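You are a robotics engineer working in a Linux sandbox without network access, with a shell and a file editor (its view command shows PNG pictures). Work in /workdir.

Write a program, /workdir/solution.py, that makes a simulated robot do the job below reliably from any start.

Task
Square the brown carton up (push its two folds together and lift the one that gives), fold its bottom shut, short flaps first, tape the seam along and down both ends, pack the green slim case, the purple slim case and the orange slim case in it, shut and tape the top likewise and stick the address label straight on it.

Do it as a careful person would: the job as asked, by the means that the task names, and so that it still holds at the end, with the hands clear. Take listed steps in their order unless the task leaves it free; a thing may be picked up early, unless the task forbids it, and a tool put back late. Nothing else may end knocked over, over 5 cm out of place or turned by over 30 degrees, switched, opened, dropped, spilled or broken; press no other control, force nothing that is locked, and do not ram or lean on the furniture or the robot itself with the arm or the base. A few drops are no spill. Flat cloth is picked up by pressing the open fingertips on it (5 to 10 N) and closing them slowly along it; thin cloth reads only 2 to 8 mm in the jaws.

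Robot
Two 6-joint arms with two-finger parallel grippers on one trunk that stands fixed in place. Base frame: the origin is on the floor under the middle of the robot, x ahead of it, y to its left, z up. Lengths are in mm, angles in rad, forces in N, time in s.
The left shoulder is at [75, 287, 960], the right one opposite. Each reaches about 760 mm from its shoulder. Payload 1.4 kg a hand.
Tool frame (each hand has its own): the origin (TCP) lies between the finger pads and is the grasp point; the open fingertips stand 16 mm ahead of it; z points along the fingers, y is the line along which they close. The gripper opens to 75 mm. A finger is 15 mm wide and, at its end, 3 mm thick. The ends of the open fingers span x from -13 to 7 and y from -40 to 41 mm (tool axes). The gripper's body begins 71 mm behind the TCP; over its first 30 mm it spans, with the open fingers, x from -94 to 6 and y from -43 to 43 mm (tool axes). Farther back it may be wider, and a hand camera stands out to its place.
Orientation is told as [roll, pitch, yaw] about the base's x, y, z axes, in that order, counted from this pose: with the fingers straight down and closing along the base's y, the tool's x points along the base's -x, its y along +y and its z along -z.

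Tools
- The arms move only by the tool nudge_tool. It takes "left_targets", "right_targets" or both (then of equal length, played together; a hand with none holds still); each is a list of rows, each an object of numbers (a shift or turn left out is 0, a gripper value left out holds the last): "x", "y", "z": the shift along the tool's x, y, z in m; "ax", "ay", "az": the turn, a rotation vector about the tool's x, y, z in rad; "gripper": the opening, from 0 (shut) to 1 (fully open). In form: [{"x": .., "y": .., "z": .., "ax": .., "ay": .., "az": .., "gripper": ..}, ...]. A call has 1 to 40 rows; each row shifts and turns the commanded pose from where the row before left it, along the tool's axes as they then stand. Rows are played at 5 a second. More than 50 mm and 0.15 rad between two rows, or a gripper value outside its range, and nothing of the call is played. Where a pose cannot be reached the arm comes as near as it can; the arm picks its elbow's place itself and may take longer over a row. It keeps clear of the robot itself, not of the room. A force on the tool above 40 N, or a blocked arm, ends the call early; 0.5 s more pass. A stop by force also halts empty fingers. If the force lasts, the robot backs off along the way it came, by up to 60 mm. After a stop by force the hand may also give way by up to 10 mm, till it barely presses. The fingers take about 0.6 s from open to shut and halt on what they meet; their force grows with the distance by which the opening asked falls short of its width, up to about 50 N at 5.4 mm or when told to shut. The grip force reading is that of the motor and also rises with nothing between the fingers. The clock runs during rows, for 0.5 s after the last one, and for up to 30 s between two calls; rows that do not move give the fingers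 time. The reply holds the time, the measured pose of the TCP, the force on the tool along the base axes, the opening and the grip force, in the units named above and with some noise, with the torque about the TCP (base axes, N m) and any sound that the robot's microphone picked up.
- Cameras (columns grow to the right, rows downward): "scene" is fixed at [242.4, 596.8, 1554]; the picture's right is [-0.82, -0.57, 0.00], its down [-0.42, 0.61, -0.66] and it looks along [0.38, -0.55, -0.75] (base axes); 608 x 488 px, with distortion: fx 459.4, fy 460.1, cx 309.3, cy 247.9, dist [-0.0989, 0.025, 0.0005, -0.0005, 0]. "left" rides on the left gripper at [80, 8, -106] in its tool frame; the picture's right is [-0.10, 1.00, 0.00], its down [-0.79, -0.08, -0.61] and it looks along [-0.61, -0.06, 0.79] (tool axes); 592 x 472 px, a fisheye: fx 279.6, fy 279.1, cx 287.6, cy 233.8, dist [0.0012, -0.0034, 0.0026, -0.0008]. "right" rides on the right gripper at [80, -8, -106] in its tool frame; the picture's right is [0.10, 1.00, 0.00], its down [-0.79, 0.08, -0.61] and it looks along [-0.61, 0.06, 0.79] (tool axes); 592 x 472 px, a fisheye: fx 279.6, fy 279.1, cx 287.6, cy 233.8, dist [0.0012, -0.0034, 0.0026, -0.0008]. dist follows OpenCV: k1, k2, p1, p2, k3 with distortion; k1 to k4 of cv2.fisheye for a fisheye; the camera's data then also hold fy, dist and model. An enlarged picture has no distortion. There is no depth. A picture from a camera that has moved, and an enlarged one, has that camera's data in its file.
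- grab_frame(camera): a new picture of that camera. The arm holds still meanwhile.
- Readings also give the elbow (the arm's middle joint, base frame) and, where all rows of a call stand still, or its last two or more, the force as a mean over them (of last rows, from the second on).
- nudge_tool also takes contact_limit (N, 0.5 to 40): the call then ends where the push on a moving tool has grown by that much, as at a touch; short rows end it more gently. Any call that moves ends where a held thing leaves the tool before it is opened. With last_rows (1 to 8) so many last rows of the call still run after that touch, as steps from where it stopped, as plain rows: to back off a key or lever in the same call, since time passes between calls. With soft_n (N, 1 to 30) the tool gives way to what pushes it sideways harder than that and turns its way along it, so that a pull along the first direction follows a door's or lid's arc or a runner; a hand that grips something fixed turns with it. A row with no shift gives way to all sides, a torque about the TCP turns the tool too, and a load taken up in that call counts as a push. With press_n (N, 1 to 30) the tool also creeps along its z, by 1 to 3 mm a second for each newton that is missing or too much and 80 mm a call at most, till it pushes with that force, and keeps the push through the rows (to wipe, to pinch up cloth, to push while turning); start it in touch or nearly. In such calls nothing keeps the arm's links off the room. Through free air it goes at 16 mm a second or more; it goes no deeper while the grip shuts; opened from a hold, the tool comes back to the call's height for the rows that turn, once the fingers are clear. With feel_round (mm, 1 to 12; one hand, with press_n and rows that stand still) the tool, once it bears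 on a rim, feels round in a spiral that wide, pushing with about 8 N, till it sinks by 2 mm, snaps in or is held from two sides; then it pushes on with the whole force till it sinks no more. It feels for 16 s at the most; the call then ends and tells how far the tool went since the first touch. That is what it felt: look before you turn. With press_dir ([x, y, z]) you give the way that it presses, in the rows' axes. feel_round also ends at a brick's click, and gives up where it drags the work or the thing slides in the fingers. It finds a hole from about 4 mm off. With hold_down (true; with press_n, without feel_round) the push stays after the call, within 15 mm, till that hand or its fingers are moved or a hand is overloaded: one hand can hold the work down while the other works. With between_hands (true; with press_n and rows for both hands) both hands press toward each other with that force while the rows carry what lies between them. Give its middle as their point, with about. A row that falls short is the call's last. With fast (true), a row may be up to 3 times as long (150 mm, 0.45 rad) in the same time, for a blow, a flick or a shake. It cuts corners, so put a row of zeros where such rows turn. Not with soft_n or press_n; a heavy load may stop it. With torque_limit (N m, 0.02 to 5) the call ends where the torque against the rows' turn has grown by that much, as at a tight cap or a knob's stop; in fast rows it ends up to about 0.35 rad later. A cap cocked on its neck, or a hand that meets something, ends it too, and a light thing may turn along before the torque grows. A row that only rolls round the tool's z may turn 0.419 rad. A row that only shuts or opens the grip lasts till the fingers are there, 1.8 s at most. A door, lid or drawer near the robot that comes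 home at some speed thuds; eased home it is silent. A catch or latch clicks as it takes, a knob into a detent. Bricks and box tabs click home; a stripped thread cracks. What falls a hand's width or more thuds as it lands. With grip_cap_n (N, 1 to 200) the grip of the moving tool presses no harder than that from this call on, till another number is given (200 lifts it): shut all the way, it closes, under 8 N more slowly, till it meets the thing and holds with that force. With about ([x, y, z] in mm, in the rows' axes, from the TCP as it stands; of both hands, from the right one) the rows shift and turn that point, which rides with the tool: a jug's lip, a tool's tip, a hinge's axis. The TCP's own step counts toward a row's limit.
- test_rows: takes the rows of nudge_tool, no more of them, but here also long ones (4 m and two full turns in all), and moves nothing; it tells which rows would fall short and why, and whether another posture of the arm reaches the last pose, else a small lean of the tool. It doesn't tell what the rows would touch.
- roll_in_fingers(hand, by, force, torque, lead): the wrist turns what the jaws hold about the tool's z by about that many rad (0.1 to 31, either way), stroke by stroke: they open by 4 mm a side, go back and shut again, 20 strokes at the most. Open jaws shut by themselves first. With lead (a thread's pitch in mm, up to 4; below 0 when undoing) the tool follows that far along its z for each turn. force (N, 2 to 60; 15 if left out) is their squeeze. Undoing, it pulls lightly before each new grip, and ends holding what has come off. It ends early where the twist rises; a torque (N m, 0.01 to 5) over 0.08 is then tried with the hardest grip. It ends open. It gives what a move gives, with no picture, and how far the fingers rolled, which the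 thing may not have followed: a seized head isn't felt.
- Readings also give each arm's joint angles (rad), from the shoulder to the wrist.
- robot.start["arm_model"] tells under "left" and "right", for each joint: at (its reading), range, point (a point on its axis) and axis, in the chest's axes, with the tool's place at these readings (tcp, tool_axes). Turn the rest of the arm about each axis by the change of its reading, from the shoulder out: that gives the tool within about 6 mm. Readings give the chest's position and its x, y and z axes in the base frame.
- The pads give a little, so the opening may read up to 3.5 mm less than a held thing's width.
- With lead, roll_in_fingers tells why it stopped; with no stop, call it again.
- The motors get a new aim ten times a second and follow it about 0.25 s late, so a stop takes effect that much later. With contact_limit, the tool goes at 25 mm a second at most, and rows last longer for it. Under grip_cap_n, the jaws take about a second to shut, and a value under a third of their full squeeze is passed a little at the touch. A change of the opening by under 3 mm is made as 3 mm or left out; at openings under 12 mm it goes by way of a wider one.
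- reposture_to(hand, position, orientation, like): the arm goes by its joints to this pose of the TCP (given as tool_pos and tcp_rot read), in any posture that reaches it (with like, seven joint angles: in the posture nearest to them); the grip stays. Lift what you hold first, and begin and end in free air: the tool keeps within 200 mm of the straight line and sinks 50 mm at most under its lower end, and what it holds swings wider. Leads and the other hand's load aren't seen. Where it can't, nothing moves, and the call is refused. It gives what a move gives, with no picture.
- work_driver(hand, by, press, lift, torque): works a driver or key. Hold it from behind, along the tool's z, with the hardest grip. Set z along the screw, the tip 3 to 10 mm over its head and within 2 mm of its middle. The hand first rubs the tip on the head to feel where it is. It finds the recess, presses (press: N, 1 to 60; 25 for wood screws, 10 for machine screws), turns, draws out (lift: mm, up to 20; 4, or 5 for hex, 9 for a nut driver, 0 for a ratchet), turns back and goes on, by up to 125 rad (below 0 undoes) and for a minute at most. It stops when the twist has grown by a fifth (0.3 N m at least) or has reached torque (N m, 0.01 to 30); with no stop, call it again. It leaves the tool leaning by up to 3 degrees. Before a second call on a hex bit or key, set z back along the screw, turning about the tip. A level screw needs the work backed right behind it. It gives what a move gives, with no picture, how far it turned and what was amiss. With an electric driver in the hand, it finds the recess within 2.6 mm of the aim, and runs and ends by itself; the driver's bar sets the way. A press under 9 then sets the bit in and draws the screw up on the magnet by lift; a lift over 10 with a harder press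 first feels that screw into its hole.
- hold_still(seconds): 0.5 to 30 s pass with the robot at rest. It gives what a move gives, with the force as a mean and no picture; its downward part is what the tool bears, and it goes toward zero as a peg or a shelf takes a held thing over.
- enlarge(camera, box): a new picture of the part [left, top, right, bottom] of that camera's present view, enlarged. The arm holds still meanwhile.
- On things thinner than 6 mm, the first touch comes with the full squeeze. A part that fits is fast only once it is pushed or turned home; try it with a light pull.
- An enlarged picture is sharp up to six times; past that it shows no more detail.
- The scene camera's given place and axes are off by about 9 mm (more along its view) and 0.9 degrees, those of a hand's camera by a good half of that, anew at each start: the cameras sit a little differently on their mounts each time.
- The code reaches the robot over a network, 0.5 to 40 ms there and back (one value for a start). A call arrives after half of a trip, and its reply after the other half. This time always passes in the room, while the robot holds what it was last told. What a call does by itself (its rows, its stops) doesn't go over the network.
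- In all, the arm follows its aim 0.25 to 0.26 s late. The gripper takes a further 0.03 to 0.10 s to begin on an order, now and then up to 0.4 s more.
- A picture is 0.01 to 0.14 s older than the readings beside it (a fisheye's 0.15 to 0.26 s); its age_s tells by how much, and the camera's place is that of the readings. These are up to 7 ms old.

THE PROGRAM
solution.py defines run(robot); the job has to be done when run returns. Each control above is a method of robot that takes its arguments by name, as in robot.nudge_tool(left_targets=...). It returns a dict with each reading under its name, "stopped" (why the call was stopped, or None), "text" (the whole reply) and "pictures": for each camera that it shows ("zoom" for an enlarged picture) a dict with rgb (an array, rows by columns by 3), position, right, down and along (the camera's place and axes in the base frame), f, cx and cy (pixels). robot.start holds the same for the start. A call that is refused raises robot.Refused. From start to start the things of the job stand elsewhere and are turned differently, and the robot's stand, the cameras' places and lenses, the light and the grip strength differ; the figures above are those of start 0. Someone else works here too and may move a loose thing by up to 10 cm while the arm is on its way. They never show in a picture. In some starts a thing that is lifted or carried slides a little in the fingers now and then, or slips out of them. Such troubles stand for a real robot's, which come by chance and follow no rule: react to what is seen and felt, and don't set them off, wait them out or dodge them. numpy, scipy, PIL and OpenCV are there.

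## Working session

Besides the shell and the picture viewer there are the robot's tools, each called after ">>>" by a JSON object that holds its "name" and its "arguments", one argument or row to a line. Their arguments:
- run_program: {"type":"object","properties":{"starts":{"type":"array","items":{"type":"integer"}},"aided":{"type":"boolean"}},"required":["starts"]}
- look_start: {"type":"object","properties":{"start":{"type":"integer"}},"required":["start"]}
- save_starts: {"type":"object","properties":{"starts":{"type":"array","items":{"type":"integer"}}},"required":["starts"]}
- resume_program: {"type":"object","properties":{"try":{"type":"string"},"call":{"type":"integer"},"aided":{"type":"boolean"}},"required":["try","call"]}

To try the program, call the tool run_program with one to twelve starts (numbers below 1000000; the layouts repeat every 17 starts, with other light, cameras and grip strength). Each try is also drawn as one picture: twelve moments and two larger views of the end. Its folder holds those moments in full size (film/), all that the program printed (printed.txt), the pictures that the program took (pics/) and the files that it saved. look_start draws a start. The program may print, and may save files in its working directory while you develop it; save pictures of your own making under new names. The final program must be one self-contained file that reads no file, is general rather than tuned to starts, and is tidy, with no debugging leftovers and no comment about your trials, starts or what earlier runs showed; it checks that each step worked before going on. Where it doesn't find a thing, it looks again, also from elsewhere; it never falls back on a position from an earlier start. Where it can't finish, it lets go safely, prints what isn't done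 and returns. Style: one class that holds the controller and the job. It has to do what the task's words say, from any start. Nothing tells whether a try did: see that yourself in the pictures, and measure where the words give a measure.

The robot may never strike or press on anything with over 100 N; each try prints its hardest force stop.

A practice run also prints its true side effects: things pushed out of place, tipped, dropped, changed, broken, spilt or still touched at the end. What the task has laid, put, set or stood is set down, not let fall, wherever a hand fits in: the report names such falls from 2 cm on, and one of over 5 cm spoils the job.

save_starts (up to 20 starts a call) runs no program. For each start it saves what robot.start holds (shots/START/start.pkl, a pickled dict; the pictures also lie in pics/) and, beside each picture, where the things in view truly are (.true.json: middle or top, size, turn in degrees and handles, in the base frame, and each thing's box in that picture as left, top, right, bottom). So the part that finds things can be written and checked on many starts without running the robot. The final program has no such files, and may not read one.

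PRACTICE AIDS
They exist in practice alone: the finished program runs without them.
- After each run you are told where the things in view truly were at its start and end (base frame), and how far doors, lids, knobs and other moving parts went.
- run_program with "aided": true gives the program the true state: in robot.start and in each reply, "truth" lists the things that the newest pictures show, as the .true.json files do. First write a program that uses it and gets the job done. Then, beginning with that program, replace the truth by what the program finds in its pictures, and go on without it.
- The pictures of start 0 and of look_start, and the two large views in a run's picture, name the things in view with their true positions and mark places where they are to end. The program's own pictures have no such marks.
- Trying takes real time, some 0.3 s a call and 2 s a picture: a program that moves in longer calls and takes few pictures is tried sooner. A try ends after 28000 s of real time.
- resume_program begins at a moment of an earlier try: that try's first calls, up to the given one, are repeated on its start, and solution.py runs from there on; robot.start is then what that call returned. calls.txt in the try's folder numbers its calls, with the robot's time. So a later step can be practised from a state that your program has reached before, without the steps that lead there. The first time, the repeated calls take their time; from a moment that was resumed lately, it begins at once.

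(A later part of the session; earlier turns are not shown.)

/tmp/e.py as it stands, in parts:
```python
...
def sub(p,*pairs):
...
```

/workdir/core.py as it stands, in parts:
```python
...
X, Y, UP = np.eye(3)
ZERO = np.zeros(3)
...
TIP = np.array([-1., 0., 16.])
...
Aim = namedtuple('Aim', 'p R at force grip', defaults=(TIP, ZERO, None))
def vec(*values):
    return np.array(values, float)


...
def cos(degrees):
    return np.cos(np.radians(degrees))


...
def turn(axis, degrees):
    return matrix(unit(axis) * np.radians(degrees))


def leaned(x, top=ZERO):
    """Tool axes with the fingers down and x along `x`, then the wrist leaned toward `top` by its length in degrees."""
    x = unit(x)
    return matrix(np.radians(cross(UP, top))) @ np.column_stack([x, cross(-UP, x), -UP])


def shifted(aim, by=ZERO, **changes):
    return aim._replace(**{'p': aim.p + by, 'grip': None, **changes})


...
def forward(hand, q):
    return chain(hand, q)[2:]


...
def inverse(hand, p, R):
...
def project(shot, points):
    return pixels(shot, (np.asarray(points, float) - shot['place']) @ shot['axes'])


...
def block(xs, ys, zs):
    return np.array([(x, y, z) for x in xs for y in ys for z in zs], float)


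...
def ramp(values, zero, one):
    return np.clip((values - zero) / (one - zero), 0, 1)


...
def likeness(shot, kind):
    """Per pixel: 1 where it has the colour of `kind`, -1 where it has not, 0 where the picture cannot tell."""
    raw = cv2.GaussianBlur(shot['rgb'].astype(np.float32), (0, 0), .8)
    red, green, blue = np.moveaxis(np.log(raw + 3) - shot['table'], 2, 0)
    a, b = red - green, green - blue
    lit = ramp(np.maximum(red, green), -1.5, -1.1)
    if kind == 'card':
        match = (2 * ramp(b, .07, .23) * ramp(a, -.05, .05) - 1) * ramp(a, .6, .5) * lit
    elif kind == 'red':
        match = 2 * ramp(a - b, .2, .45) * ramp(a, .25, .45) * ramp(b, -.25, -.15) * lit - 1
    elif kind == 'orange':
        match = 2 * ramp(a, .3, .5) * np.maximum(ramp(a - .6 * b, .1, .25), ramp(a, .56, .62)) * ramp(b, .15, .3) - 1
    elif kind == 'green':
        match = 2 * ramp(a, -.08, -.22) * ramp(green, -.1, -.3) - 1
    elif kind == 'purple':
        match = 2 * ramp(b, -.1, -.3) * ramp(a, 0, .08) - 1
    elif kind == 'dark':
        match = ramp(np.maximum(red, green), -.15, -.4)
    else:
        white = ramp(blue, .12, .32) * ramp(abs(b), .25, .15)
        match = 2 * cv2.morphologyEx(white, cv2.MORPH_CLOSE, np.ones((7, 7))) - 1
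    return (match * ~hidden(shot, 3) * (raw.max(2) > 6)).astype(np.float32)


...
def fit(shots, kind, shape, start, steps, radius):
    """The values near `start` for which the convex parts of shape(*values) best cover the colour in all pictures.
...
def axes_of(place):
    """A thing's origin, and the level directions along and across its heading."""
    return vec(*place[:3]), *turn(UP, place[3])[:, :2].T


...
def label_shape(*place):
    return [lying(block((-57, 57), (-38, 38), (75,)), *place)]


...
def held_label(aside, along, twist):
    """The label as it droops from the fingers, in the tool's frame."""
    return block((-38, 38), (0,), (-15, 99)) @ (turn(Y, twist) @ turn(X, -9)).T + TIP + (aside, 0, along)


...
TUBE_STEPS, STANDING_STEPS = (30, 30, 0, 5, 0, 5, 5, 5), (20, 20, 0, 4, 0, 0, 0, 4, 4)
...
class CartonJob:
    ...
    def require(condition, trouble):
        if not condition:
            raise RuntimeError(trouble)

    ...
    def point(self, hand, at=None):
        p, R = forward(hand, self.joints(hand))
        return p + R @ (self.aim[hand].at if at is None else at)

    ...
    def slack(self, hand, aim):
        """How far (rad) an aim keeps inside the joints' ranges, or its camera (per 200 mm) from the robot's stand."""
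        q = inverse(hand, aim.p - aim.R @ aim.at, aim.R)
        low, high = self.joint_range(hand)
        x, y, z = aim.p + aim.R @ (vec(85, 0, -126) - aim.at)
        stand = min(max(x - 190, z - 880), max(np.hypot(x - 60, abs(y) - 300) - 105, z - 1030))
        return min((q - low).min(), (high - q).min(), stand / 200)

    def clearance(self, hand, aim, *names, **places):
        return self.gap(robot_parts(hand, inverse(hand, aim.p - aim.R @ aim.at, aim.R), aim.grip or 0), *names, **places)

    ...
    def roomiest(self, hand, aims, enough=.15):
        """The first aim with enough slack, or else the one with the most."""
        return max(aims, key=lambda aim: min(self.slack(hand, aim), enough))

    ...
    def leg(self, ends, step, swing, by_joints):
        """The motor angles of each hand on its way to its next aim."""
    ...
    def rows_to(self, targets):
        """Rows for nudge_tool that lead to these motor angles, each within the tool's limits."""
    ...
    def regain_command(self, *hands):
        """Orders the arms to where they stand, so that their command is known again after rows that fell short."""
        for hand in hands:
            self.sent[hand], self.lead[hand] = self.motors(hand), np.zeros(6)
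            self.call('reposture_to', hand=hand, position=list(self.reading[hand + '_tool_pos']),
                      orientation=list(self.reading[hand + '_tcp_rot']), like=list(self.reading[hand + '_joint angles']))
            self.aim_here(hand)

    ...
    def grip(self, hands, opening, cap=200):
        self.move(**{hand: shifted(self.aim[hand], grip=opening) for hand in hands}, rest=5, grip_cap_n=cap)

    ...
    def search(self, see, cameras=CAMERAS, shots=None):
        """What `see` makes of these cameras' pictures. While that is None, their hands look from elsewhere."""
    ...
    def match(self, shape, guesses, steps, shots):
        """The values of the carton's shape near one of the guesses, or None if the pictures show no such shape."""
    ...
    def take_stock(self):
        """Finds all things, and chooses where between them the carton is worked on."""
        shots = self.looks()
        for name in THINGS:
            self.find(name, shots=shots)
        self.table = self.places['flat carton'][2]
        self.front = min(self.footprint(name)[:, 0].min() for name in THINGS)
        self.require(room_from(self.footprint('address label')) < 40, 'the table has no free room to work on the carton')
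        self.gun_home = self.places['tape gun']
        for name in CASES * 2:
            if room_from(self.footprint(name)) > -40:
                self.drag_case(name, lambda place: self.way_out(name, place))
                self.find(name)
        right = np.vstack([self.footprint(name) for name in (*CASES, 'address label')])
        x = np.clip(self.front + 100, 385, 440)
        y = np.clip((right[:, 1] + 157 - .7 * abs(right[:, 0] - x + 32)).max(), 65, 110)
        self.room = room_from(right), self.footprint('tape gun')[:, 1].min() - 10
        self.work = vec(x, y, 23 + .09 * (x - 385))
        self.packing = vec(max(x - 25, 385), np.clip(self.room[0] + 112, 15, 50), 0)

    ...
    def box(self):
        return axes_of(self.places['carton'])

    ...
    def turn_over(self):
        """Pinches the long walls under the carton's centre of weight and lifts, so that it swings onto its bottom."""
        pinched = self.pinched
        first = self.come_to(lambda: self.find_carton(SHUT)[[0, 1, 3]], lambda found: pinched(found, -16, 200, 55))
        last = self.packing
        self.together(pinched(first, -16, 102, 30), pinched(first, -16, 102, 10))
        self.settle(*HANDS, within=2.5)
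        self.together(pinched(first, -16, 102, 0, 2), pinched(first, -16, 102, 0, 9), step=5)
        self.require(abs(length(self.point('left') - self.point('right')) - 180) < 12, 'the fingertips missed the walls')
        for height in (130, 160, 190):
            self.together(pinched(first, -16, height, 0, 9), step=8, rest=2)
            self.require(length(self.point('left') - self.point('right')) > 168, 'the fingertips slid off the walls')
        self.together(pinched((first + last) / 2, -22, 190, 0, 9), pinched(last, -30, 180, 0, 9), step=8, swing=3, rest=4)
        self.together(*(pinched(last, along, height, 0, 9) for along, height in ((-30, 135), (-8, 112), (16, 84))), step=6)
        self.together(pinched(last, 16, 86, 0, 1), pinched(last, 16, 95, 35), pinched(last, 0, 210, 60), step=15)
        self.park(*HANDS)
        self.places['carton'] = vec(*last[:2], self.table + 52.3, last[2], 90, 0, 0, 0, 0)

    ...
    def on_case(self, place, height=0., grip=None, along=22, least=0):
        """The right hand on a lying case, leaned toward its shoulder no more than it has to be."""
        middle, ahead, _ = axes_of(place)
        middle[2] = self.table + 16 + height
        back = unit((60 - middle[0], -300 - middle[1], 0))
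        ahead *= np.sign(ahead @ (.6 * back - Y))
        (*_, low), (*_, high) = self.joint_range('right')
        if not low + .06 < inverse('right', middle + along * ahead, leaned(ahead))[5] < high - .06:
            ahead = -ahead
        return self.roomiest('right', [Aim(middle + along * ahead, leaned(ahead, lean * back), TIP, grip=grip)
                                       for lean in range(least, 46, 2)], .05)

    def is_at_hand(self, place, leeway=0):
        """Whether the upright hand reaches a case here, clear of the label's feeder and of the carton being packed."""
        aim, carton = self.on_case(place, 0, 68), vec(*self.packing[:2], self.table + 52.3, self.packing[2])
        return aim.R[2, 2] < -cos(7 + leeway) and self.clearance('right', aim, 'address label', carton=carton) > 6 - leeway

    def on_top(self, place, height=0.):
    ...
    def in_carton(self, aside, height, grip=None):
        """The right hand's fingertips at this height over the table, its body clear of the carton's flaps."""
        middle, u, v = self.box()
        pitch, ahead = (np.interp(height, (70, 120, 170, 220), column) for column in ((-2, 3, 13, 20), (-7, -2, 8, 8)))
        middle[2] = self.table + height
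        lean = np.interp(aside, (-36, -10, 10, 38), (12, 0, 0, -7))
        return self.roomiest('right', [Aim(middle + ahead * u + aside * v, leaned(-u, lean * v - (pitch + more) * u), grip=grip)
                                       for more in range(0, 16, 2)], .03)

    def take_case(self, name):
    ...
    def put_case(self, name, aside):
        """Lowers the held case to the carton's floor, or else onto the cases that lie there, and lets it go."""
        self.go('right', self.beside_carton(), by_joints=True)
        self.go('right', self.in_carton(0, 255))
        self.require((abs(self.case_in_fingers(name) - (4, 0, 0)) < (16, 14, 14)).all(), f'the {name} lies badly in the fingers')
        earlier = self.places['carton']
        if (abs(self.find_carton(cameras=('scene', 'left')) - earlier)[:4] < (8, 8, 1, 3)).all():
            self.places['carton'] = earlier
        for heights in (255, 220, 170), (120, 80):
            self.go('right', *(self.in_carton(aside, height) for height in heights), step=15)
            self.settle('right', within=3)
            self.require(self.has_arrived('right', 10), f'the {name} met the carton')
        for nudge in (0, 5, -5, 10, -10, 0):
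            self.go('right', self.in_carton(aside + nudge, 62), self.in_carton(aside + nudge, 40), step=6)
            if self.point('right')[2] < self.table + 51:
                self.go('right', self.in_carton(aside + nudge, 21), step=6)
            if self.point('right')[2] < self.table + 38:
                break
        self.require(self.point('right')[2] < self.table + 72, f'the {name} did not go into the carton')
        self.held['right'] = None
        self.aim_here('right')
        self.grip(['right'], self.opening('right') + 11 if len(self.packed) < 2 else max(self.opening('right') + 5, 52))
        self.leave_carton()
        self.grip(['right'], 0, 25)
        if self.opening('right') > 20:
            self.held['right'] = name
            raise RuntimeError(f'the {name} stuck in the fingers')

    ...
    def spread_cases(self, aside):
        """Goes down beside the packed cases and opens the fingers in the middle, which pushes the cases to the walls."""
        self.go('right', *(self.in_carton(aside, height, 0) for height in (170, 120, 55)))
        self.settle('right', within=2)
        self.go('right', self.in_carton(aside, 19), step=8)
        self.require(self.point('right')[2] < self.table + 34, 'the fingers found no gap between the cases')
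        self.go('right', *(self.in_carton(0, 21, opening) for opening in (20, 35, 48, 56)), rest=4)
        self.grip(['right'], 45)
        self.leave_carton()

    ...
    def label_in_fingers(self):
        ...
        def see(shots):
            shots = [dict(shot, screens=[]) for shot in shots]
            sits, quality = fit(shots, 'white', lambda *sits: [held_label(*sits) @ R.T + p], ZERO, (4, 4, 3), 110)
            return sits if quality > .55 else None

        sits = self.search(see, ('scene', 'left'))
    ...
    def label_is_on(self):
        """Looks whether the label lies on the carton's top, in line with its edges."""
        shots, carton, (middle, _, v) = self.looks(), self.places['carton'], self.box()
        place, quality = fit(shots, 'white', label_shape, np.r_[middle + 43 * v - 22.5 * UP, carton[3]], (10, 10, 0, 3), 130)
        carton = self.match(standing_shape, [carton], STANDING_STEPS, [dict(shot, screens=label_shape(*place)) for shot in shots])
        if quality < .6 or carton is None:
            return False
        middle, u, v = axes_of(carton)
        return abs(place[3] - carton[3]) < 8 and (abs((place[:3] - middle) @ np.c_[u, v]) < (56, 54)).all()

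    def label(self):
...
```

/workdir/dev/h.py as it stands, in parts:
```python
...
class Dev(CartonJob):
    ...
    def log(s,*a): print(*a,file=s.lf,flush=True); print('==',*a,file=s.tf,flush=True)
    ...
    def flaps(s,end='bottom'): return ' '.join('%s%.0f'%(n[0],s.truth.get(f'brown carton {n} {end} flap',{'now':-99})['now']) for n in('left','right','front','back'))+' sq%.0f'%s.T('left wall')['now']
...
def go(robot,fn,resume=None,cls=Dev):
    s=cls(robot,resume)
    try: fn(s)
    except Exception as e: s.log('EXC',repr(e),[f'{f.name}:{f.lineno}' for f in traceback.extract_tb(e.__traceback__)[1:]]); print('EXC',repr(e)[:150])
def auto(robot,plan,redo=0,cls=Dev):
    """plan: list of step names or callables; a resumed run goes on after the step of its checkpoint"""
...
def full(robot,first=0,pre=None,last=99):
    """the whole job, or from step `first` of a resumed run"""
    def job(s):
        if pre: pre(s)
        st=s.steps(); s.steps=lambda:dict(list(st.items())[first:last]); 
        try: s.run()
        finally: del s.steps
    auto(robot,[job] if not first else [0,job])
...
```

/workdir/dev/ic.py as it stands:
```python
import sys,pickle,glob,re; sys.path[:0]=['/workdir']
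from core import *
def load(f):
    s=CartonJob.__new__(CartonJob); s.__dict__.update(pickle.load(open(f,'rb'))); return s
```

View /workdir/dev/a.png

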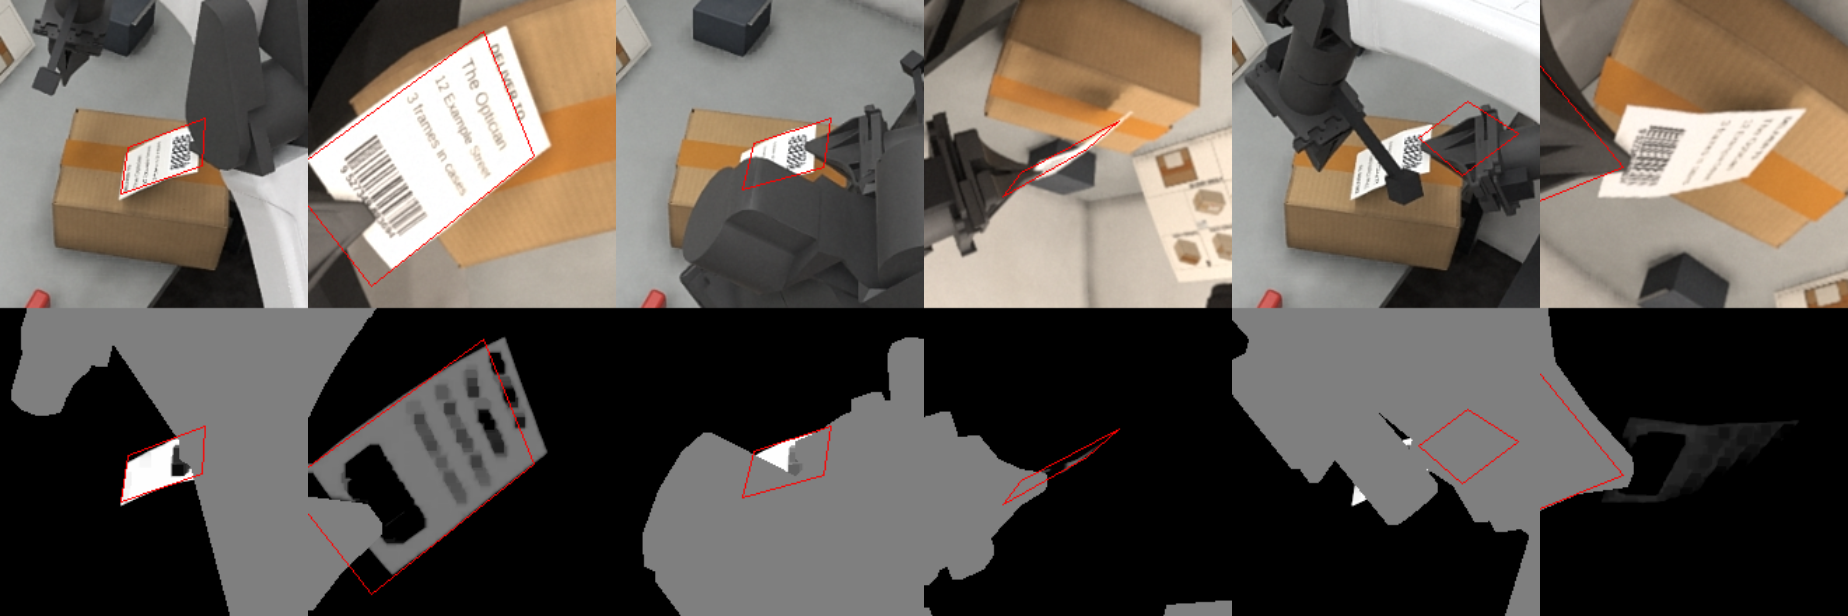

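```bash
cd /workdir; cat > /tmp/t.py <<'E'
import sys; sys.path[:0]=['/workdir/dev','/workdir']
import core; sys.modules['core_used']=core
from ic import *
np.set_printoptions(precision=2,suppress=True,linewidth=200)
for d in sorted(glob.glob('/workdir/runs/1[1-3]*')):
    fs=sorted(glob.glob(d+'/p*_left.pkl'),key=lambda f:int(re.search(r'/p(\d+)_',f)[1]))[-14:]
    for f in fs:
        s=pickle.load(open(f,'rb'))
        if 'label_in_fingers' in s['where']:
            n=int(re.search(r'/p(\d+)_',f)[1]); sc=pickle.load(open(f'{d}/p{n-1:03d}_scene.pkl','rb'))
            shots=[dict(x,screens=[]) for x in (sc,s)]
            p,Rm=forward('right',s['arms']['right'][0]); sh=lambda *s:[held_label(*s)@Rm.T+p]
            px=project(s,block(np.arange(-25,26,5),(0,),np.arange(35,85,5))@turn(X,-9).T@Rm.T+p+Rm@TIP).astype(int)
            col=np.percentile(s['rgb'][px[:,1],px[:,0]],70,axis=0)
            o=[]
            for some in (shots,shots[:1],shots[1:]):
                sits,q=fit(some,'white',sh,ZERO,(4,4,3),110); o.append('%s %.2f'%(np.round(sits).astype(int),q))
            print(d[14:],np.round(np.exp(s['table'])-3),col,*o,sep=' | '); break
E
python3 /tmp/t.py
```

```text
113_start34 | [147. 158. 159.] | [196. 207. 214.] | [-2 -8  2] 0.80 | [-1 -8 -1] 0.97 | [ 24 -14  18] 0.45
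113_start39 | [136. 130. 118.] | [142.6 133.3 120.6] | [34  4  5] 0.53 | [0 0 0] 0.00 | [34  4  5] 0.85
113_start41 | [156. 148. 130.] | [226.3 216.  197.3] | [ -3 -16   3] 0.71 | [ -3 -16   0] 0.95 | [ 16 -10  12] 0.49
113_start43 | [172. 168. 155.] | [137. 133. 121.] | [-60 -82  61] -0.01 | [-76 -76 -27] -0.02 | [ 32 -54  41] -0.36
113_start44 | [133. 126. 115.] | [216.3 206.  191. ] | [  4 -14   3] 0.75 | [0 0 0] 0.00 | [  4 -14   3] 0.75
113_start50 | [170. 158. 139.] | [218.3 202.  182. ] | [-1  4  0] 0.82 | [-2  4  1] 0.95 | [30 -4 12] 0.81
119_start57 | [129. 121. 105.] | [218.3 206.  184. ] | [ 0 -2 -2] 0.90 | [-1 -2 -1] 0.99 | [17 -8 -2] 0.83
119_start66 | [134. 127. 125.] | [229. 221. 223.] | [-6 -6 -2] 0.89 | [-6 -6 -2] 0.96 | [  6 -16   0] 0.67
122_start68 | [148. 141. 131.] | [226.3 217.  207. ] | [ 0 -7 -2] 0.91 | [-1 -7 -2] 0.99 | [ 21 -13   3] 0.79
122_start69 | [165. 152. 133.] | [240.6 228.6 217. ] | [24 -6  6] 0.50 | [0 0 0] 0.00 | [24 -6  6] 0.78
122_start70 | [146. 144. 134.] | [236. 232. 221.] | [ 6 -8 -3] 0.83 | [ 5 -8 -2] 0.95 | [ -8 -16   0] 0.66
122_start71 | [160. 158. 147.] | [225.  225.3 219. ] | [-2 -4  1] 0.83 | [-2 -5  1] 0.95 | [19 -2 12] 0.41
122_start72 | [173. 163. 151.] | [255. 255. 254.] | [ 4 -3 -1] 0.85 | [ 3 -3  0] 0.94 | [17 -9  0] 0.78
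122_start73 | [145. 137. 120.] | [216.3 211.3 192. ] | [ 4 -2 -2] 0.84 | [ 4 -3 -1] 0.97 | [25 -1  4] 0.84
122_start75 | [175. 169. 156.] | [255. 252. 241.] | [ 0 -7  2] 0.53 | [-2 -7  0] 0.76 | [ 21 -12   9] 0.77
122_start77 | [168. 169. 159.] | [239.3 241.  233. ] | [ 4 -6  0] 0.86 | [ 6 -6 -3] 0.97 | [ 16 -17  10] 0.70
122_start78 | [163. 156. 143.] | [234. 225. 208.] | [-1 -4  1] 0.75 | [-1 -4  1] 0.89 | [  4 -20  15] 0.69
122_start80 | [150. 140. 121.] | [207.6 189.  161. ] | [-2  6  0] 0.75 | [-4  5  2] 0.90 | [34 -4  6] 0.84
122_start84 | [207. 200. 187.] | [255. 255. 253.] | [4 0 0] 0.79 | [4 0 0] 0.95 | [ 24 -21  22] 0.56
123_start69 | [165. 152. 133.] | [254. 238. 213.] | [-1  0 -1] 0.98 | [0 0 0] 0.00 | [-1  0 -1] 0.98
132_start205 | [131. 131. 122.] | [224. 223. 211.] | [-3  0  0] 0.93 | [ 0 -9  0] 0.13 | [-3  0 -1] 0.96
132_start208 | [140. 138. 132.] | [238.  229.3 220. ] | [-3  3  0] 0.94 | [-2  1 -1] 0.91 | [-3  4  0] 0.96
132_start210 | [189. 183. 178.] | [255. 255. 255.] | [ 3 -4  0] 0.80 | [ 1 -4  0] 0.88 | [ 5 -4  0] 0.80
132_start219 | [174. 172. 170.] | [255. 253. 254.] | [-10  -2   0] 0.86 | [-9 -8  0] 0.93 | [-10  -2   0] 0.87
```

```bash
cd /workdir; R=runs/132_start205; grep -E "follow|ERR|CK" $R/log.txt | cut -c1-220 | tail -12; awk '/CK [0-9]* seal/{n++} n>=2' $R/trace.txt | grep -E "^follow|^--" | cut -c1-140 | head -20; cat > /tmp/t.py <<'E'
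import sys; sys.path[:0]=['/workdir/dev','/workdir']
import core; sys.modules['core_used']=core
from ic import *
R='/workdir/runs/132_start205/'
fs=[f for f in sorted(glob.glob(R+'p*.pkl'),key=lambda f:int(re.search(r'/p(\d+)_',f)[1]))[-30:] if 'label_is_on' in pickle.load(open(f,'rb'))['where']][:3]
ims=[]
for f in fs:
    s=pickle.load(open(f,'rb')); lk=likeness(s,'card')
    ims.append(np.vstack([s['rgb'][:470,:590,::-1],np.dstack([((lk+1)*127).astype(np.uint8)]*3)[:470,:590]]))
cv2.imwrite('/workdir/dev/a.png',np.hstack(ims))
E
python3 /tmp/t.py
```

```text
ERR #977 the label does not lie straight on the carton ['label:1878'] TRUE [386,116,792,27] B l90 r90 f90 b90 sq90 T l90 r90 f90 b90
CK 985 let_go TRUE [386,116,792,27] B l90 r90 f90 b90 sq90 T l90 r90 f90 b90 t1489
follow#1004 standing_shape None q [0.96] l [0.06] TRUE [386,116,792,27] B l90 r90 f90 b90 sq90 T l90 r90 f90 b90
ERR #1004 the label does not lie straight on the carton ['label:1878'] TRUE [386,116,792,27] B l90 r90 f90 b90 sq90 T l90 r90 f90 b90
CK 1012 let_go TRUE [386,116,792,27] B l90 r90 f90 b90 sq90 T l90 r90 f90 b90 t1549
follow#1030 standing_shape None q [0.96] l [0.06] TRUE [386,116,792,27] B l90 r90 f90 b90 sq90 T l90 r90 f90 b90
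ERR #1030 the label does not lie straight on the carton ['label:1878'] TRUE [386,116,792,27] B l90 r90 f90 b90 sq90 T l90 r90 f90 b90
CK 1038 let_go TRUE [386,116,792,27] B l90 r90 f90 b90 sq90 T l90 r90 f90 b90 t1608
follow#1056 standing_shape None q [0.96] l [0.06] TRUE [386,116,792,27] B l90 r90 f90 b90 sq90 T l90 r90 f90 b90
ERR #1056 the label does not lie straight on the carton ['label:1878'] TRUE [386,116,792,27] B l90 r90 f90 b90 sq90 T l90 r90 f90 b90
CK 1064 let_go TRUE [386,116,792,27] B l90 r90 f90 b90 sq90 T l90 r90 f90 b90 t1667
CK 1067 job TRUE [386,116,792,27] B l90 r90 f90 b90 sq90 T l90 r90 f90 b90 t1667
-- slide_gun None
follow#848 standing_shape [374,63,793,26,90,90,90,90,84] q [0.96] l [0.03] TRUE [384,56,792,24] B l90 r90 f90 b90 sq90 T l90 r90 f90 b90
follow#851 standing_shape [374,63,793,26,90,90,90,90,84] q [0.96] l [0.03] TRUE [384,56,792,24] B l90 r90 f90 b90 sq90 T l90 r90 f90 b90
follow#855 standing_shape [374,61,793,25,90,90,90,83,83] q [0.99] l [0.04] TRUE [384,56,792,24] B l90 r90 f90 b90 sq90 T l90 r90 f90 b90
-- shove None
follow#866 standing_shape [375,125,793,28,90,90,90,84,85] q [0.96] l [0.05] TRUE [386,100,792,27] B l90 r90 f90 b90 sq90 T l90 r90 f90 b90
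-- clear_feeder None
-- take_label None
follow#884 standing_shape [375,125,793,28,90,90,90,90,90] q [0.96] l [0.03] TRUE [386,100,792,27] B l90 r90 f90 b90 sq90 T l90 r90 f90 b90
follow#887 standing_shape [374,125,793,28,90,90,90,90,90] q [0.96] l [0.03] TRUE [386,100,792,27] B l90 r90 f90 b90 sq90 T l90 r90 f90 b90
-- lay_label None
-- label_is_on False
-- label_is_on False
-- label_is_on False
-- label_is_on False
-- label_is_on False
-- label_is_on False
-- slide_gun None
```

View /workdir/dev/a.png

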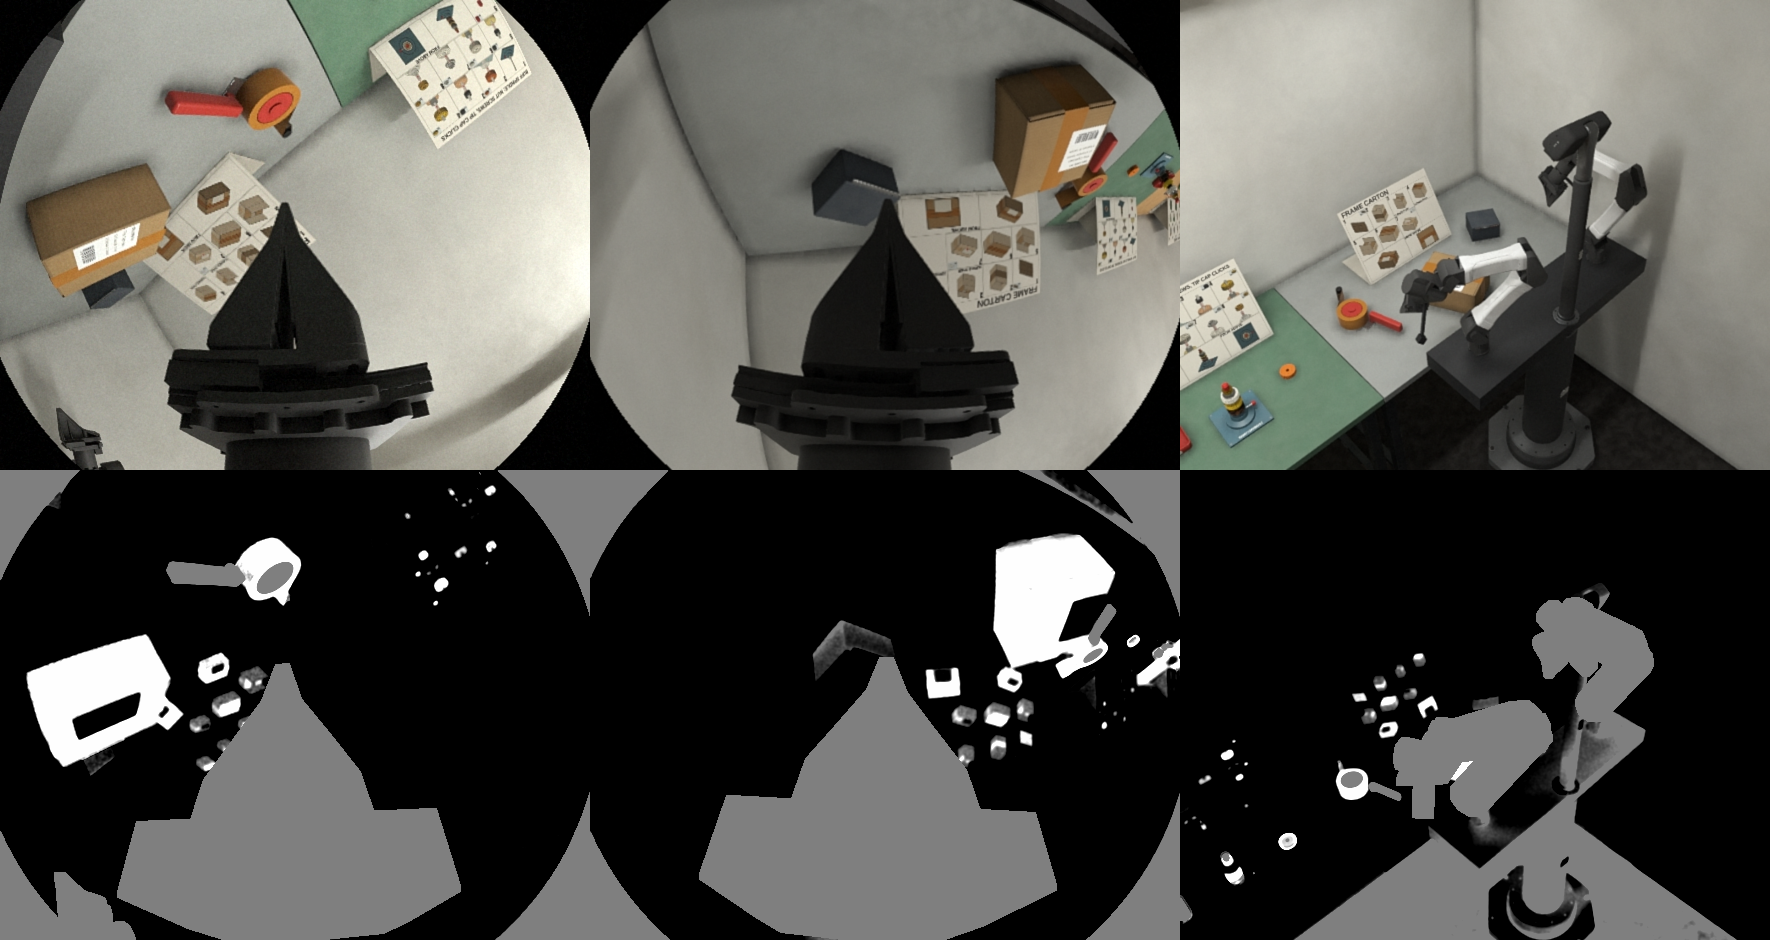

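```bash
cd /workdir; cat > solution.py <<'E'
import sys; sys.path.insert(0,'/workdir/dev')
from h import *
def probe(s):
    def ok(aim):
        keep=copy.deepcopy((s.sent,s.lead,s.aim,s.wanted)); rows=[]
        for a,bj in ((shifted(aim,110*UP),True),(aim,False)):
            for t in s.leg({'right':a},45,8,bj): rows+=s.rows_to(t)['right']
        s.sent,s.lead,s.aim,s.wanted=keep
        t=s.robot.test_rows(right_targets=rows[:40])['text']
        if not hasattr(s,'said'): s.said=1; s.log(t)
        return 'body' not in t,t
    s.go('right',Aim(vec(280,-270,900),leaned(-Y),grip=68),by_joints=True); s.regain_command('right')
    for y in (-270,-170):
        for hd in (-90,-130,180,-50,0):
            o=[]
            for lean in (0,8,16):
                lo,hi=170,330
                mk=lambda x:Aim(vec(x,y,s.table+16),leaned(turn(UP,hd)[:,0],lean*X),grip=68)
                if inverse('right',mk(240).p,mk(240).R)[5]**2>2.05**2: o.append('wrist'); continue
                for _ in range(5):
                    m=(lo+hi)/2; r,t=ok(mk(m))
                    if r: hi=m
                    else: lo=m
                o.append('%d (slack %.2f)'%(hi,s.slack('right',mk(hi))))
            s.log(y,hd,*o)
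def run(robot): auto(robot,[0,probe])
E
```

```text
(no output)
```

>>> {"name": "resume_program", "arguments": {
  "try": "132_start206",
  "call": 480,
  "aided": true
}}

```text
start 206: the program ran to its end; ended at 736 s after 122 calls; force stops 1, the hardest at 45 N; side effects: none; picture: runs/133_start206/film.png
truly, at the start (base frame, mm): brown carton middle [356.0, 221.0, 742.0], turned -66.0 degrees; green slim case middle [278.0, -229.0, 759.0], turned -87.0 degrees; brown carton inside top [316.0, 202.0, 828.0], turned -66.0 degrees; purple slim case middle [351.0, -175.0, 759.0], turned -90.0 degrees; orange slim case middle [428.0, -169.0, 759.0], turned 81.0 degrees; address label middle [542.0, -159.0, 815.0], turned -107.0 degrees; brown carton back bottom flap middle [340.0, 27.0, 752.0], turned to 0.0 degrees (shut 90.0, open 0.0); brown carton front bottom flap middle [271.0, 182.0, 742.0], turned to 0.0 degrees (shut 90.0, open 0.0); brown carton back wall middle [426.0, 66.0, 752.0], turned to 178.0 degrees (shut 90.0, open 0.0); brown carton left bottom flap middle [264.0, 206.0, 749.0], turned to 0.0 degrees (shut 90.0, open 0.0); brown carton left wall middle [346.0, 243.0, 749.0], turned to 2.0 degrees (shut 90.0, open 0.0); brown carton back top flap middle [512.0, 104.0, 752.0], turned to 0.0 degrees (shut 90.0, open 0.0); brown carton front top flap middle [442.0, 259.0, 742.0], turned to 0.0 degrees (shut 90.0, open 0.0); brown carton left top flap middle [428.0, 280.0, 749.0], turned to 0.0 degrees (shut 90.0, open 0.0); label feeder middle [566.0, -167.0, 777.0], turned -107.0 degrees; leaflet middle [690.0, 188.0, 873.0], turned -84.0 degrees
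truly, at the end (base frame, mm): brown carton middle [374.0, 116.0, 792.0], turned 3.0 degrees; green slim case middle [233.0, -258.0, 759.0], turned -88.0 degrees; brown carton inside top [379.0, 30.0, 748.0], turned 3.0 degrees; purple slim case middle [351.0, -175.0, 759.0], turned -90.0 degrees; orange slim case middle [428.0, -169.0, 759.0], turned 81.0 degrees; address label middle [542.0, -159.0, 815.0], turned -107.0 degrees; brown carton back top flap middle [383.0, -58.0, 886.0], turned to -1.4 degrees (shut 90.0, open 0.0); brown carton back wall middle [383.0, -57.0, 792.0], turned to 89.9 degrees (shut 90.0, open 0.0); brown carton left top flap middle [267.0, 24.0, 882.0], turned to 0.1 degrees (shut 90.0, open 0.0); red tape gun middle [337.0, 431.0, 769.0], turned 103.0 degrees; brown carton left wall middle [267.0, 24.0, 792.0], turned to 90.1 degrees (shut 90.0, open 0.0); brown carton back bottom flap middle [381.0, -14.0, 742.0], turned to 90.1 degrees (shut 90.0, open 0.0); label feeder middle [566.0, -167.0, 777.0], turned -107.0 degrees; brown carton left bottom flap middle [310.0, 26.0, 746.0], turned to 89.8 degrees (shut 90.0, open 0.0); brown carton right top flap middle [489.0, 35.0, 882.0], turned to 1.1 degrees (shut 90.0, open 0.0); brown carton right bottom flap middle [447.0, 33.0, 746.0], turned to 89.8 degrees (shut 90.0, open 0.0)
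truly, parts that move: brown carton back bottom flap turns from 90 (shut) to 0 (open) degrees: 0 at the start, -5.5 to 90.3 on the way, 90.1 at the end; brown carton front bottom flap turns from 90 (shut) to 0 (open) degrees: 0 at the start, -5 to 90.3 on the way, 90.1 at the end; brown carton back wall turns from 90 (shut) to 0 (open) degrees: 178 at the start, 45 to 178 on the way, 89.9 at the end; brown carton left bottom flap turns from 90 (shut) to 0 (open) degrees: 0 at the start, -0.5 to 113.2 on the way, 89.8 at the end; brown carton left wall turns from 90 (shut) to 0 (open) degrees: 2 at the start, 2 to 135 on the way, 90.1 at the end; brown carton back top flap turns from 90 (shut) to 0 (open) degrees: 0 at the start, -5 to 8.3 on the way, -1.4 at the end; brown carton front top flap turns from 90 (shut) to 0 (open) degrees: 0 at the start, -5.5 to 3.5 on the way, -1.3 at the end; brown carton left top flap turns from 90 (shut) to 0 (open) degrees: 0 at the start, 0 to 0.1 on the way, 0.1 at the end
```

```bash
cd /workdir; cat runs/133_start206/log.txt | cut -c1-250; cp dev/clean129.py solution.py
```

```text
resumed ('132_start206', 480) 0.65
every row is in reach
-270 -90 225 (slack 0.17) 215 (slack 0.22) 205 (slack 0.27)
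-270 -130 215 (slack 0.00) 205 (slack 0.05) 195 (slack 0.11)
-270 180 220 (slack -0.13) 205 (slack -0.10) 185 (slack -0.09)
-270 -50 270 (slack 0.12) 255 (slack 0.10) 245 (slack 0.07)
-270 0 wrist wrist wrist
-170 -90 235 (slack 0.23) 225 (slack 0.27) 210 (slack 0.30)
-170 -130 220 (slack 0.09) 210 (slack 0.12) 205 (slack 0.14)
-170 180 175 (slack 0.09) 175 (slack 0.15) 180 (slack 0.18)
-170 -50 275 (slack 0.50) 265 (slack 0.46) 250 (slack 0.42)
-170 0 wrist wrist wrist
CK 482 probe TRUE [378,30,792,3] B l90 r90 f90 b90 sq90 T l0 r1 f-1 b-1 t735
```

```bash
cd /workdir/dev; python3 - <<'E'
from e import *
sub('90_pack.py',
'''        """The right hand on a lying case, leaned toward its shoulder no more than it has to be."""''',
'''        """The right hand on a lying case, leaned toward its shoulder or away from the stand no more than it has to be."""''',
'''        return self.roomiest('right', [Aim(middle + along * ahead, leaned(ahead, lean * back), TIP, grip=grip)
                                       for lean in range(least, 46, 2)], .05)
''',
'''        spot = middle + along * ahead
        body = block((-95, 7), (-60, 60), (-86,)) @ leaned(ahead, least * back).T + spot
        away = X * np.clip(.7 * (176 - body[:, 0].min()), 0, 24)
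        return self.roomiest('right', [Aim(spot, leaned(ahead, lean * back + away), TIP, grip=grip)
                                       for lean in range(least, 46, 2)], .05)
''',
'''        """Whether the upright hand reaches a case here, clear of the label's feeder and of the carton being packed."""''',
'''        """Whether the hand reaches a case here unstretched, clear of the label's feeder and of the carton being packed."""''',
'''        return aim.R[2, 2] < -cos(7 + leeway) and self.clearance('right', aim, 'address label', carton=carton) > 6 - leeway
''',
'''        stretched = aim.R[0, 2] > 0 and aim.R[2, 2] > -cos(7 + leeway)
        return not stretched and self.clearance('right', aim, 'address label', carton=carton) > 6 - leeway
''',
'''        last = self.packing
''','''        last = vec(max(self.work[0] - 25, self.packing[0]), *self.packing[1:])
''',
'''        """The right hand's fingertips at this height over the table, its body clear of the carton's flaps."""''',
'''        """The right hand's fingertips at this height over the table, its body and camera clear of the carton's flaps."""''',
'''        return self.roomiest('right', [Aim(middle + ahead * u + aside * v, leaned(-u, lean * v - (pitch + more) * u), grip=grip)
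                                       for more in range(0, 16, 2)], .03)
''','''        return self.roomiest('right', [Aim(middle + (ahead + min(2.5 * more, 13)) * u + aside * v,
                                           leaned(-u, lean * v - (pitch + more) * u), grip=grip) for more in range(0, 16, 2)], .03)
''',
'''        for nudge in (0, 5, -5, 10, -10, 0):
            self.go('right', self.in_carton(aside + nudge, 62), self.in_carton(aside + nudge, 40), step=6)
            if self.point('right')[2] < self.table + 51:
                self.go('right', self.in_carton(aside + nudge, 21), step=6)
''','''        for ahead, nudge in (0, 0), (6, 5), (6, -5), (0, 10), (0, -10), (0, 0):
            way = [shifted(self.in_carton(aside + nudge, height), ahead * self.box()[1]) for height in (62, 40, 21)]
            self.go('right', *way[:2], step=6)
            if self.point('right')[2] < self.table + 51:
                self.go('right', way[2], step=6)
''',
'''        self.require(self.point('right')[2] < self.table + 34, 'the fingers found no gap between the cases')
        self.go('right', *(self.in_carton(0, 21, opening) for opening in (20, 35, 48, 56)), rest=4)
        self.grip(['right'], 45)
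''','''        if self.point('right')[2] < self.table + 34:
            self.go('right', *(self.in_carton(0, 21, opening) for opening in (20, 35, 48, 56)), rest=4)
            self.grip(['right'], 45)
''')
sub('6_open.py','self.packing = vec(max(x - 25, 385),','self.packing = vec(np.clip(self.front + 60, 385, 410),')
sub('2_shapes.py',
'''        white = ramp(blue, .12, .32) * ramp(abs(b), .25, .15)
''','''        brightest = np.clip(np.log(250) - shot['table'][2], .08, .32)
        white = ramp(blue, .38 * brightest, brightest) * ramp(abs(b), .25, .15)
''')
sub('91_label.py',
'''            sits, quality = fit(shots, 'white', lambda *sits: [held_label(*sits) @ R.T + p], ZERO, (4, 4, 3), 110)
            return sits if quality > .55 else None
''','''            for some in shots, shots[:1], shots[1:]:
                sits, quality = fit(some, 'white', lambda *sits: [held_label(*sits) @ R.T + p], ZERO, (4, 4, 3), 110)
                if quality > .55:
                    return sits
''',
'''        carton = self.match(standing_shape, [carton], STANDING_STEPS, [dict(shot, screens=label_shape(*place)) for shot in shots])
        if quality < .6 or carton is None:
            return False
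        middle, u, v = axes_of(carton)
        return abs(place[3] - carton[3]) < 8 and (abs((place[:3] - middle) @ np.c_[u, v]) < (56, 54)).all()
''','''        shots = [dict(shot, screens=label_shape(*place)) for shot in shots]
        carton, shown = fit(shots, 'card', standing_shape, carton, STANDING_STEPS, 290)
        middle, u, v = axes_of(carton)
        on_top = (abs((place[:3] - middle) @ np.c_[u, v]) < (56, 54)).all()
        return min(quality, shown) > .6 and on_top and abs(place[3] - carton[3]) < 8
''')
E
cd ..; grep -n "def pack" -B0 -A0 src/*.py; grep -n "def label_in_fingers" src/*.py; python3 dev/build.py
cat > /tmp/t.py <<'E'
import sys; sys.path[:0]=['/workdir/dev','/workdir']
import core; sys.modules['core_used']=core
from ic import *
np.set_printoptions(precision=2,suppress=True,linewidth=200)
for d in sorted(glob.glob('/workdir/runs/13[2]*'))+['/workdir/runs/122_start84','/workdir/runs/122_start75']:
    fs=sorted(glob.glob(d+'/p*_left.pkl'),key=lambda f:int(re.search(r'/p(\d+)_',f)[1]))[-45:]
    for f in fs:
        s=pickle.load(open(f,'rb'))
        if 'label_in_fingers' in s['where']:
            n=int(re.search(r'/p(\d+)_',f)[1]); sc=pickle.load(open(f'{d}/p{n-1:03d}_scene.pkl','rb'))
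            shots=[dict(x,screens=[]) for x in (sc,s)]
            p,Rm=forward('right',s['arms']['right'][0]); sh=lambda *s:[held_label(*s)@Rm.T+p]
            o=[]
            for some in (shots,shots[:1],shots[1:]):
                sits,q=fit(some,'white',sh,ZERO,(4,4,3),110); o.append('%s %.2f'%(np.round(sits).astype(int),q))
            print(d[14:],np.round(np.exp(s['table'])-3),np.round(np.exp(sc['table'])-3),*o,sep=' | '); break
E
python3 /tmp/t.py
```

```text
src/90_pack.py:202:    def pack(self):
src/91_label.py:48:    def label_in_fingers(self):
132_start205 | [131. 131. 122.] | [152. 152. 143.] | [-3  0  0] 0.93 | [ 0 -9  0] 0.13 | [-3  0 -1] 0.96
132_start208 | [140. 138. 132.] | [120. 124. 120.] | [-3  3  0] 0.93 | [-2  1 -1] 0.91 | [-3  4  0] 0.96
132_start210 | [189. 183. 178.] | [146. 141. 134.] | [ 3 -4  0] 0.80 | [ 1 -4  0] 0.88 | [ 5 -4  0] 0.79
132_start214 | [230. 219. 205.] | [167. 169. 166.] | [-4  0  0] 0.58 | [-5 -9 -1] 0.73 | [-2  0  0] 0.64
132_start219 | [174. 172. 170.] | [139. 144. 143.] | [-10  -2   0] 0.86 | [-9 -8  0] 0.93 | [-10  -2   0] 0.87
122_start84 | [207. 200. 187.] | [104. 100.  92.] | [4 0 0] 0.81 | [4 0 0] 0.95 | [ 28 -20  12] 0.65
122_start75 | [175. 169. 156.] | [162. 164. 155.] | [ 0 -7  2] 0.52 | [-2 -7  0] 0.76 | [ 21 -12   9] 0.77
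```

```bash
cd /workdir; cat > solution.py <<'E'
import sys; sys.path.insert(0,'/workdir/dev')
from h import *
def run(robot): full(robot,5,None,6)
E
```

```text
(no output)
```

>>> {"name": "resume_program", "arguments": {
  "try": "132_start206",
  "call": 480,
  "aided": true
}}

```text
start 206: the program ran to its end; ended at 955 s after 186 calls; force stops 0; side effects: none; picture: runs/134_start206/film.png
truly, at the start (base frame, mm): brown carton middle [356.0, 221.0, 742.0], turned -66.0 degrees; green slim case middle [278.0, -229.0, 759.0], turned -87.0 degrees; brown carton inside top [316.0, 202.0, 828.0], turned -66.0 degrees; purple slim case middle [351.0, -175.0, 759.0], turned -90.0 degrees; orange slim case middle [428.0, -169.0, 759.0], turned 81.0 degrees; address label middle [542.0, -159.0, 815.0], turned -107.0 degrees; brown carton back bottom flap middle [340.0, 27.0, 752.0], turned to 0.0 degrees (shut 90.0, open 0.0); brown carton front bottom flap middle [271.0, 182.0, 742.0], turned to 0.0 degrees (shut 90.0, open 0.0); brown carton back wall middle [426.0, 66.0, 752.0], turned to 178.0 degrees (shut 90.0, open 0.0); brown carton left bottom flap middle [264.0, 206.0, 749.0], turned to 0.0 degrees (shut 90.0, open 0.0); brown carton left wall middle [346.0, 243.0, 749.0], turned to 2.0 degrees (shut 90.0, open 0.0); brown carton back top flap middle [512.0, 104.0, 752.0], turned to 0.0 degrees (shut 90.0, open 0.0); brown carton front top flap middle [442.0, 259.0, 742.0], turned to 0.0 degrees (shut 90.0, open 0.0); brown carton left top flap middle [428.0, 280.0, 749.0], turned to 0.0 degrees (shut 90.0, open 0.0); label feeder middle [566.0, -167.0, 777.0], turned -107.0 degrees; leaflet middle [690.0, 188.0,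 873.0], turned -84.0 degrees
truly, at the end (base frame, mm): brown carton middle [378.0, 143.0, 792.0], turned 1.0 degrees; green slim case middle [385.0, 116.0, 766.0], turned 180.0 degrees; purple slim case middle [402.0, -2.0, 766.0], turned -179.0 degrees; address label middle [542.0, -159.0, 815.0], turned -107.0 degrees; brown carton back top flap middle [380.0, -31.0, 886.0], turned to -1.3 degrees (shut 90.0, open 0.0); brown carton back wall middle [380.0, -30.0, 792.0], turned to 89.9 degrees (shut 90.0, open 0.0); brown carton left top flap middle [266.0, 55.0, 882.0], turned to -1.4 degrees (shut 90.0, open 0.0); red tape gun middle [430.0, 495.0, 769.0], turned -4.0 degrees; brown carton left wall middle [267.0, 55.0, 792.0], turned to 90.1 degrees (shut 90.0, open 0.0); label feeder middle [566.0, -167.0, 777.0], turned -107.0 degrees; brown carton right top flap middle [492.0, 58.0, 882.0], turned to -1.5 degrees (shut 90.0, open 0.0); brown carton front top flap middle [378.0, 144.0, 886.0], turned to -0.8 degrees (shut 90.0, open 0.0); brown carton left bottom flap middle [310.0, 56.0, 745.0], turned to 89.8 degrees (shut 90.0, open 0.0); brown carton right wall middle [491.0, 58.0, 792.0], turned to 90.1 degrees (shut 90.0, open 0.0)
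truly, parts that move: brown carton back bottom flap turns from 90 (shut) to 0 (open) degrees: 0 at the start, 0 to 90.1 on the way, 90 at the end; brown carton front bottom flap turns from 90 (shut) to 0 (open) degrees: 0 at the start, 0 to 90.1 on the way, 90 at the end; brown carton back wall turns from 90 (shut) to 0 (open) degrees: 178 at the start, 89.9 to 178 on the way, 89.9 at the end; brown carton left bottom flap turns from 90 (shut) to 0 (open) degrees: 0 at the start, 0 to 89.8 on the way, 89.8 at the end; brown carton left wall turns from 90 (shut) to 0 (open) degrees: 2 at the start, 2 to 90.1 on the way, 90.1 at the end; brown carton back top flap turns from 90 (shut) to 0 (open) degrees: 0 at the start, -1.4 to 0 on the way, -1.3 at the end; brown carton front top flap turns from 90 (shut) to 0 (open) degrees: 0 at the start, -1.4 to 0 on the way, -0.8 at the end; brown carton left top flap turns from 90 (shut) to 0 (open) degrees: 0 at the start, -1.5 to 0.1 on the way, -1.4 at the end
The carton is packed, taped and labelled.
```

>>> {"name": "resume_program", "arguments": {
  "try": "132_start204",
  "call": 631,
  "aided": true
}}

```text
start 204: the program ran to its end; ended at 1257 s after 259 calls; force stops 0; side effects: none; picture: runs/135_start204/film.png
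truly, at the start (base frame, mm): brown carton middle [535.0, 235.0, 742.0], turned -90.0 degrees; green slim case middle [399.0, -202.0, 759.0], turned -61.0 degrees; brown carton inside top [490.0, 235.0, 828.0], turned -90.0 degrees; purple slim case middle [501.0, -175.0, 759.0], turned -90.0 degrees; orange slim case middle [604.0, -195.0, 759.0], turned 71.0 degrees; address label middle [705.0, -180.0, 815.0], turned -90.0 degrees; brown carton back bottom flap middle [441.0, 65.0, 752.0], turned to 0.0 degrees (shut 90.0, open 0.0); brown carton right bottom flap middle [445.0, 40.0, 745.0], turned to -0.0 degrees (shut 90.0, open 0.0); brown carton front bottom flap middle [441.0, 235.0, 742.0], turned to 0.0 degrees (shut 90.0, open 0.0); brown carton left bottom flap middle [445.0, 260.0, 749.0], turned to 0.0 degrees (shut 90.0, open 0.0); brown carton back wall middle [535.0, 65.0, 752.0], turned to 178.0 degrees (shut 90.0, open 0.0); brown carton left wall middle [535.0, 260.0, 749.0], turned to 2.0 degrees (shut 90.0, open 0.0); brown carton back top flap middle [629.0, 65.0, 752.0], turned to 0.0 degrees (shut 90.0, open 0.0); brown carton front top flap middle [629.0, 235.0, 742.0], turned to 0.0 degrees (shut 90.0, open 0.0); brown carton left top flap middle [625.0, 260.0, 749.0], turned to 0.0 degrees (shut 90.0, open 0.0); label feeder middle [731.0, -180.0, 777.0], turned -90.0 degrees
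truly, at the end (base frame, mm): brown carton middle [411.0, 139.0, 792.0], turned -1.0 degrees; green slim case middle [434.0, 111.0, 766.0], turned 178.0 degrees; purple slim case middle [440.0, -7.0, 766.0], turned 180.0 degrees; orange slim case middle [418.0, 54.0, 766.0], turned -3.0 degrees; address label middle [705.0, -180.0, 815.0], turned -90.0 degrees; brown carton back top flap middle [408.0, -36.0, 886.0], turned to -1.3 degrees (shut 90.0, open 0.0); brown carton left top flap middle [297.0, 54.0, 882.0], turned to -1.5 degrees (shut 90.0, open 0.0); brown carton back wall middle [408.0, -35.0, 792.0], turned to 89.8 degrees (shut 90.0, open 0.0); brown carton left wall middle [298.0, 54.0, 792.0], turned to 90.2 degrees (shut 90.0, open 0.0); brown carton front top flap middle [411.0, 140.0, 886.0], turned to -1.3 degrees (shut 90.0, open 0.0); brown carton right top flap middle [522.0, 50.0, 882.0], turned to -0.7 degrees (shut 90.0, open 0.0)
truly, parts that move: brown carton back bottom flap turns from 90 (shut) to 0 (open) degrees: 0 at the start, -5.7 to 90.3 on the way, 90.1 at the end; brown carton right bottom flap turns from 90 (shut) to 0 (open) degrees: -0 at the start, -0 to 124 on the way, 89.8 at the end; brown carton front bottom flap turns from 90 (shut) to 0 (open) degrees: 0 at the start, -6.8 to 90.3 on the way, 90.1 at the end; brown carton left bottom flap turns from 90 (shut) to 0 (open) degrees: 0 at the start, -0.4 to 130.6 on the way, 89.8 at the end; brown carton back wall turns from 90 (shut) to 0 (open) degrees: 178 at the start, 46.8 to 178 on the way, 89.8 at the end; brown carton left wall turns from 90 (shut) to 0 (open) degrees: 2 at the start, 2 to 133.2 on the way, 90.2 at the end; brown carton back top flap turns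 from 90 (shut) to 0 (open) degrees: 0 at the start, -6.8 to 13.4 on the way, -1.3 at the end; brown carton front top flap turns from 90 (shut) to 0 (open) degrees: 0 at the start, -7.7 to 6.2 on the way, -1.3 at the end
The carton is packed, taped and labelled.
```

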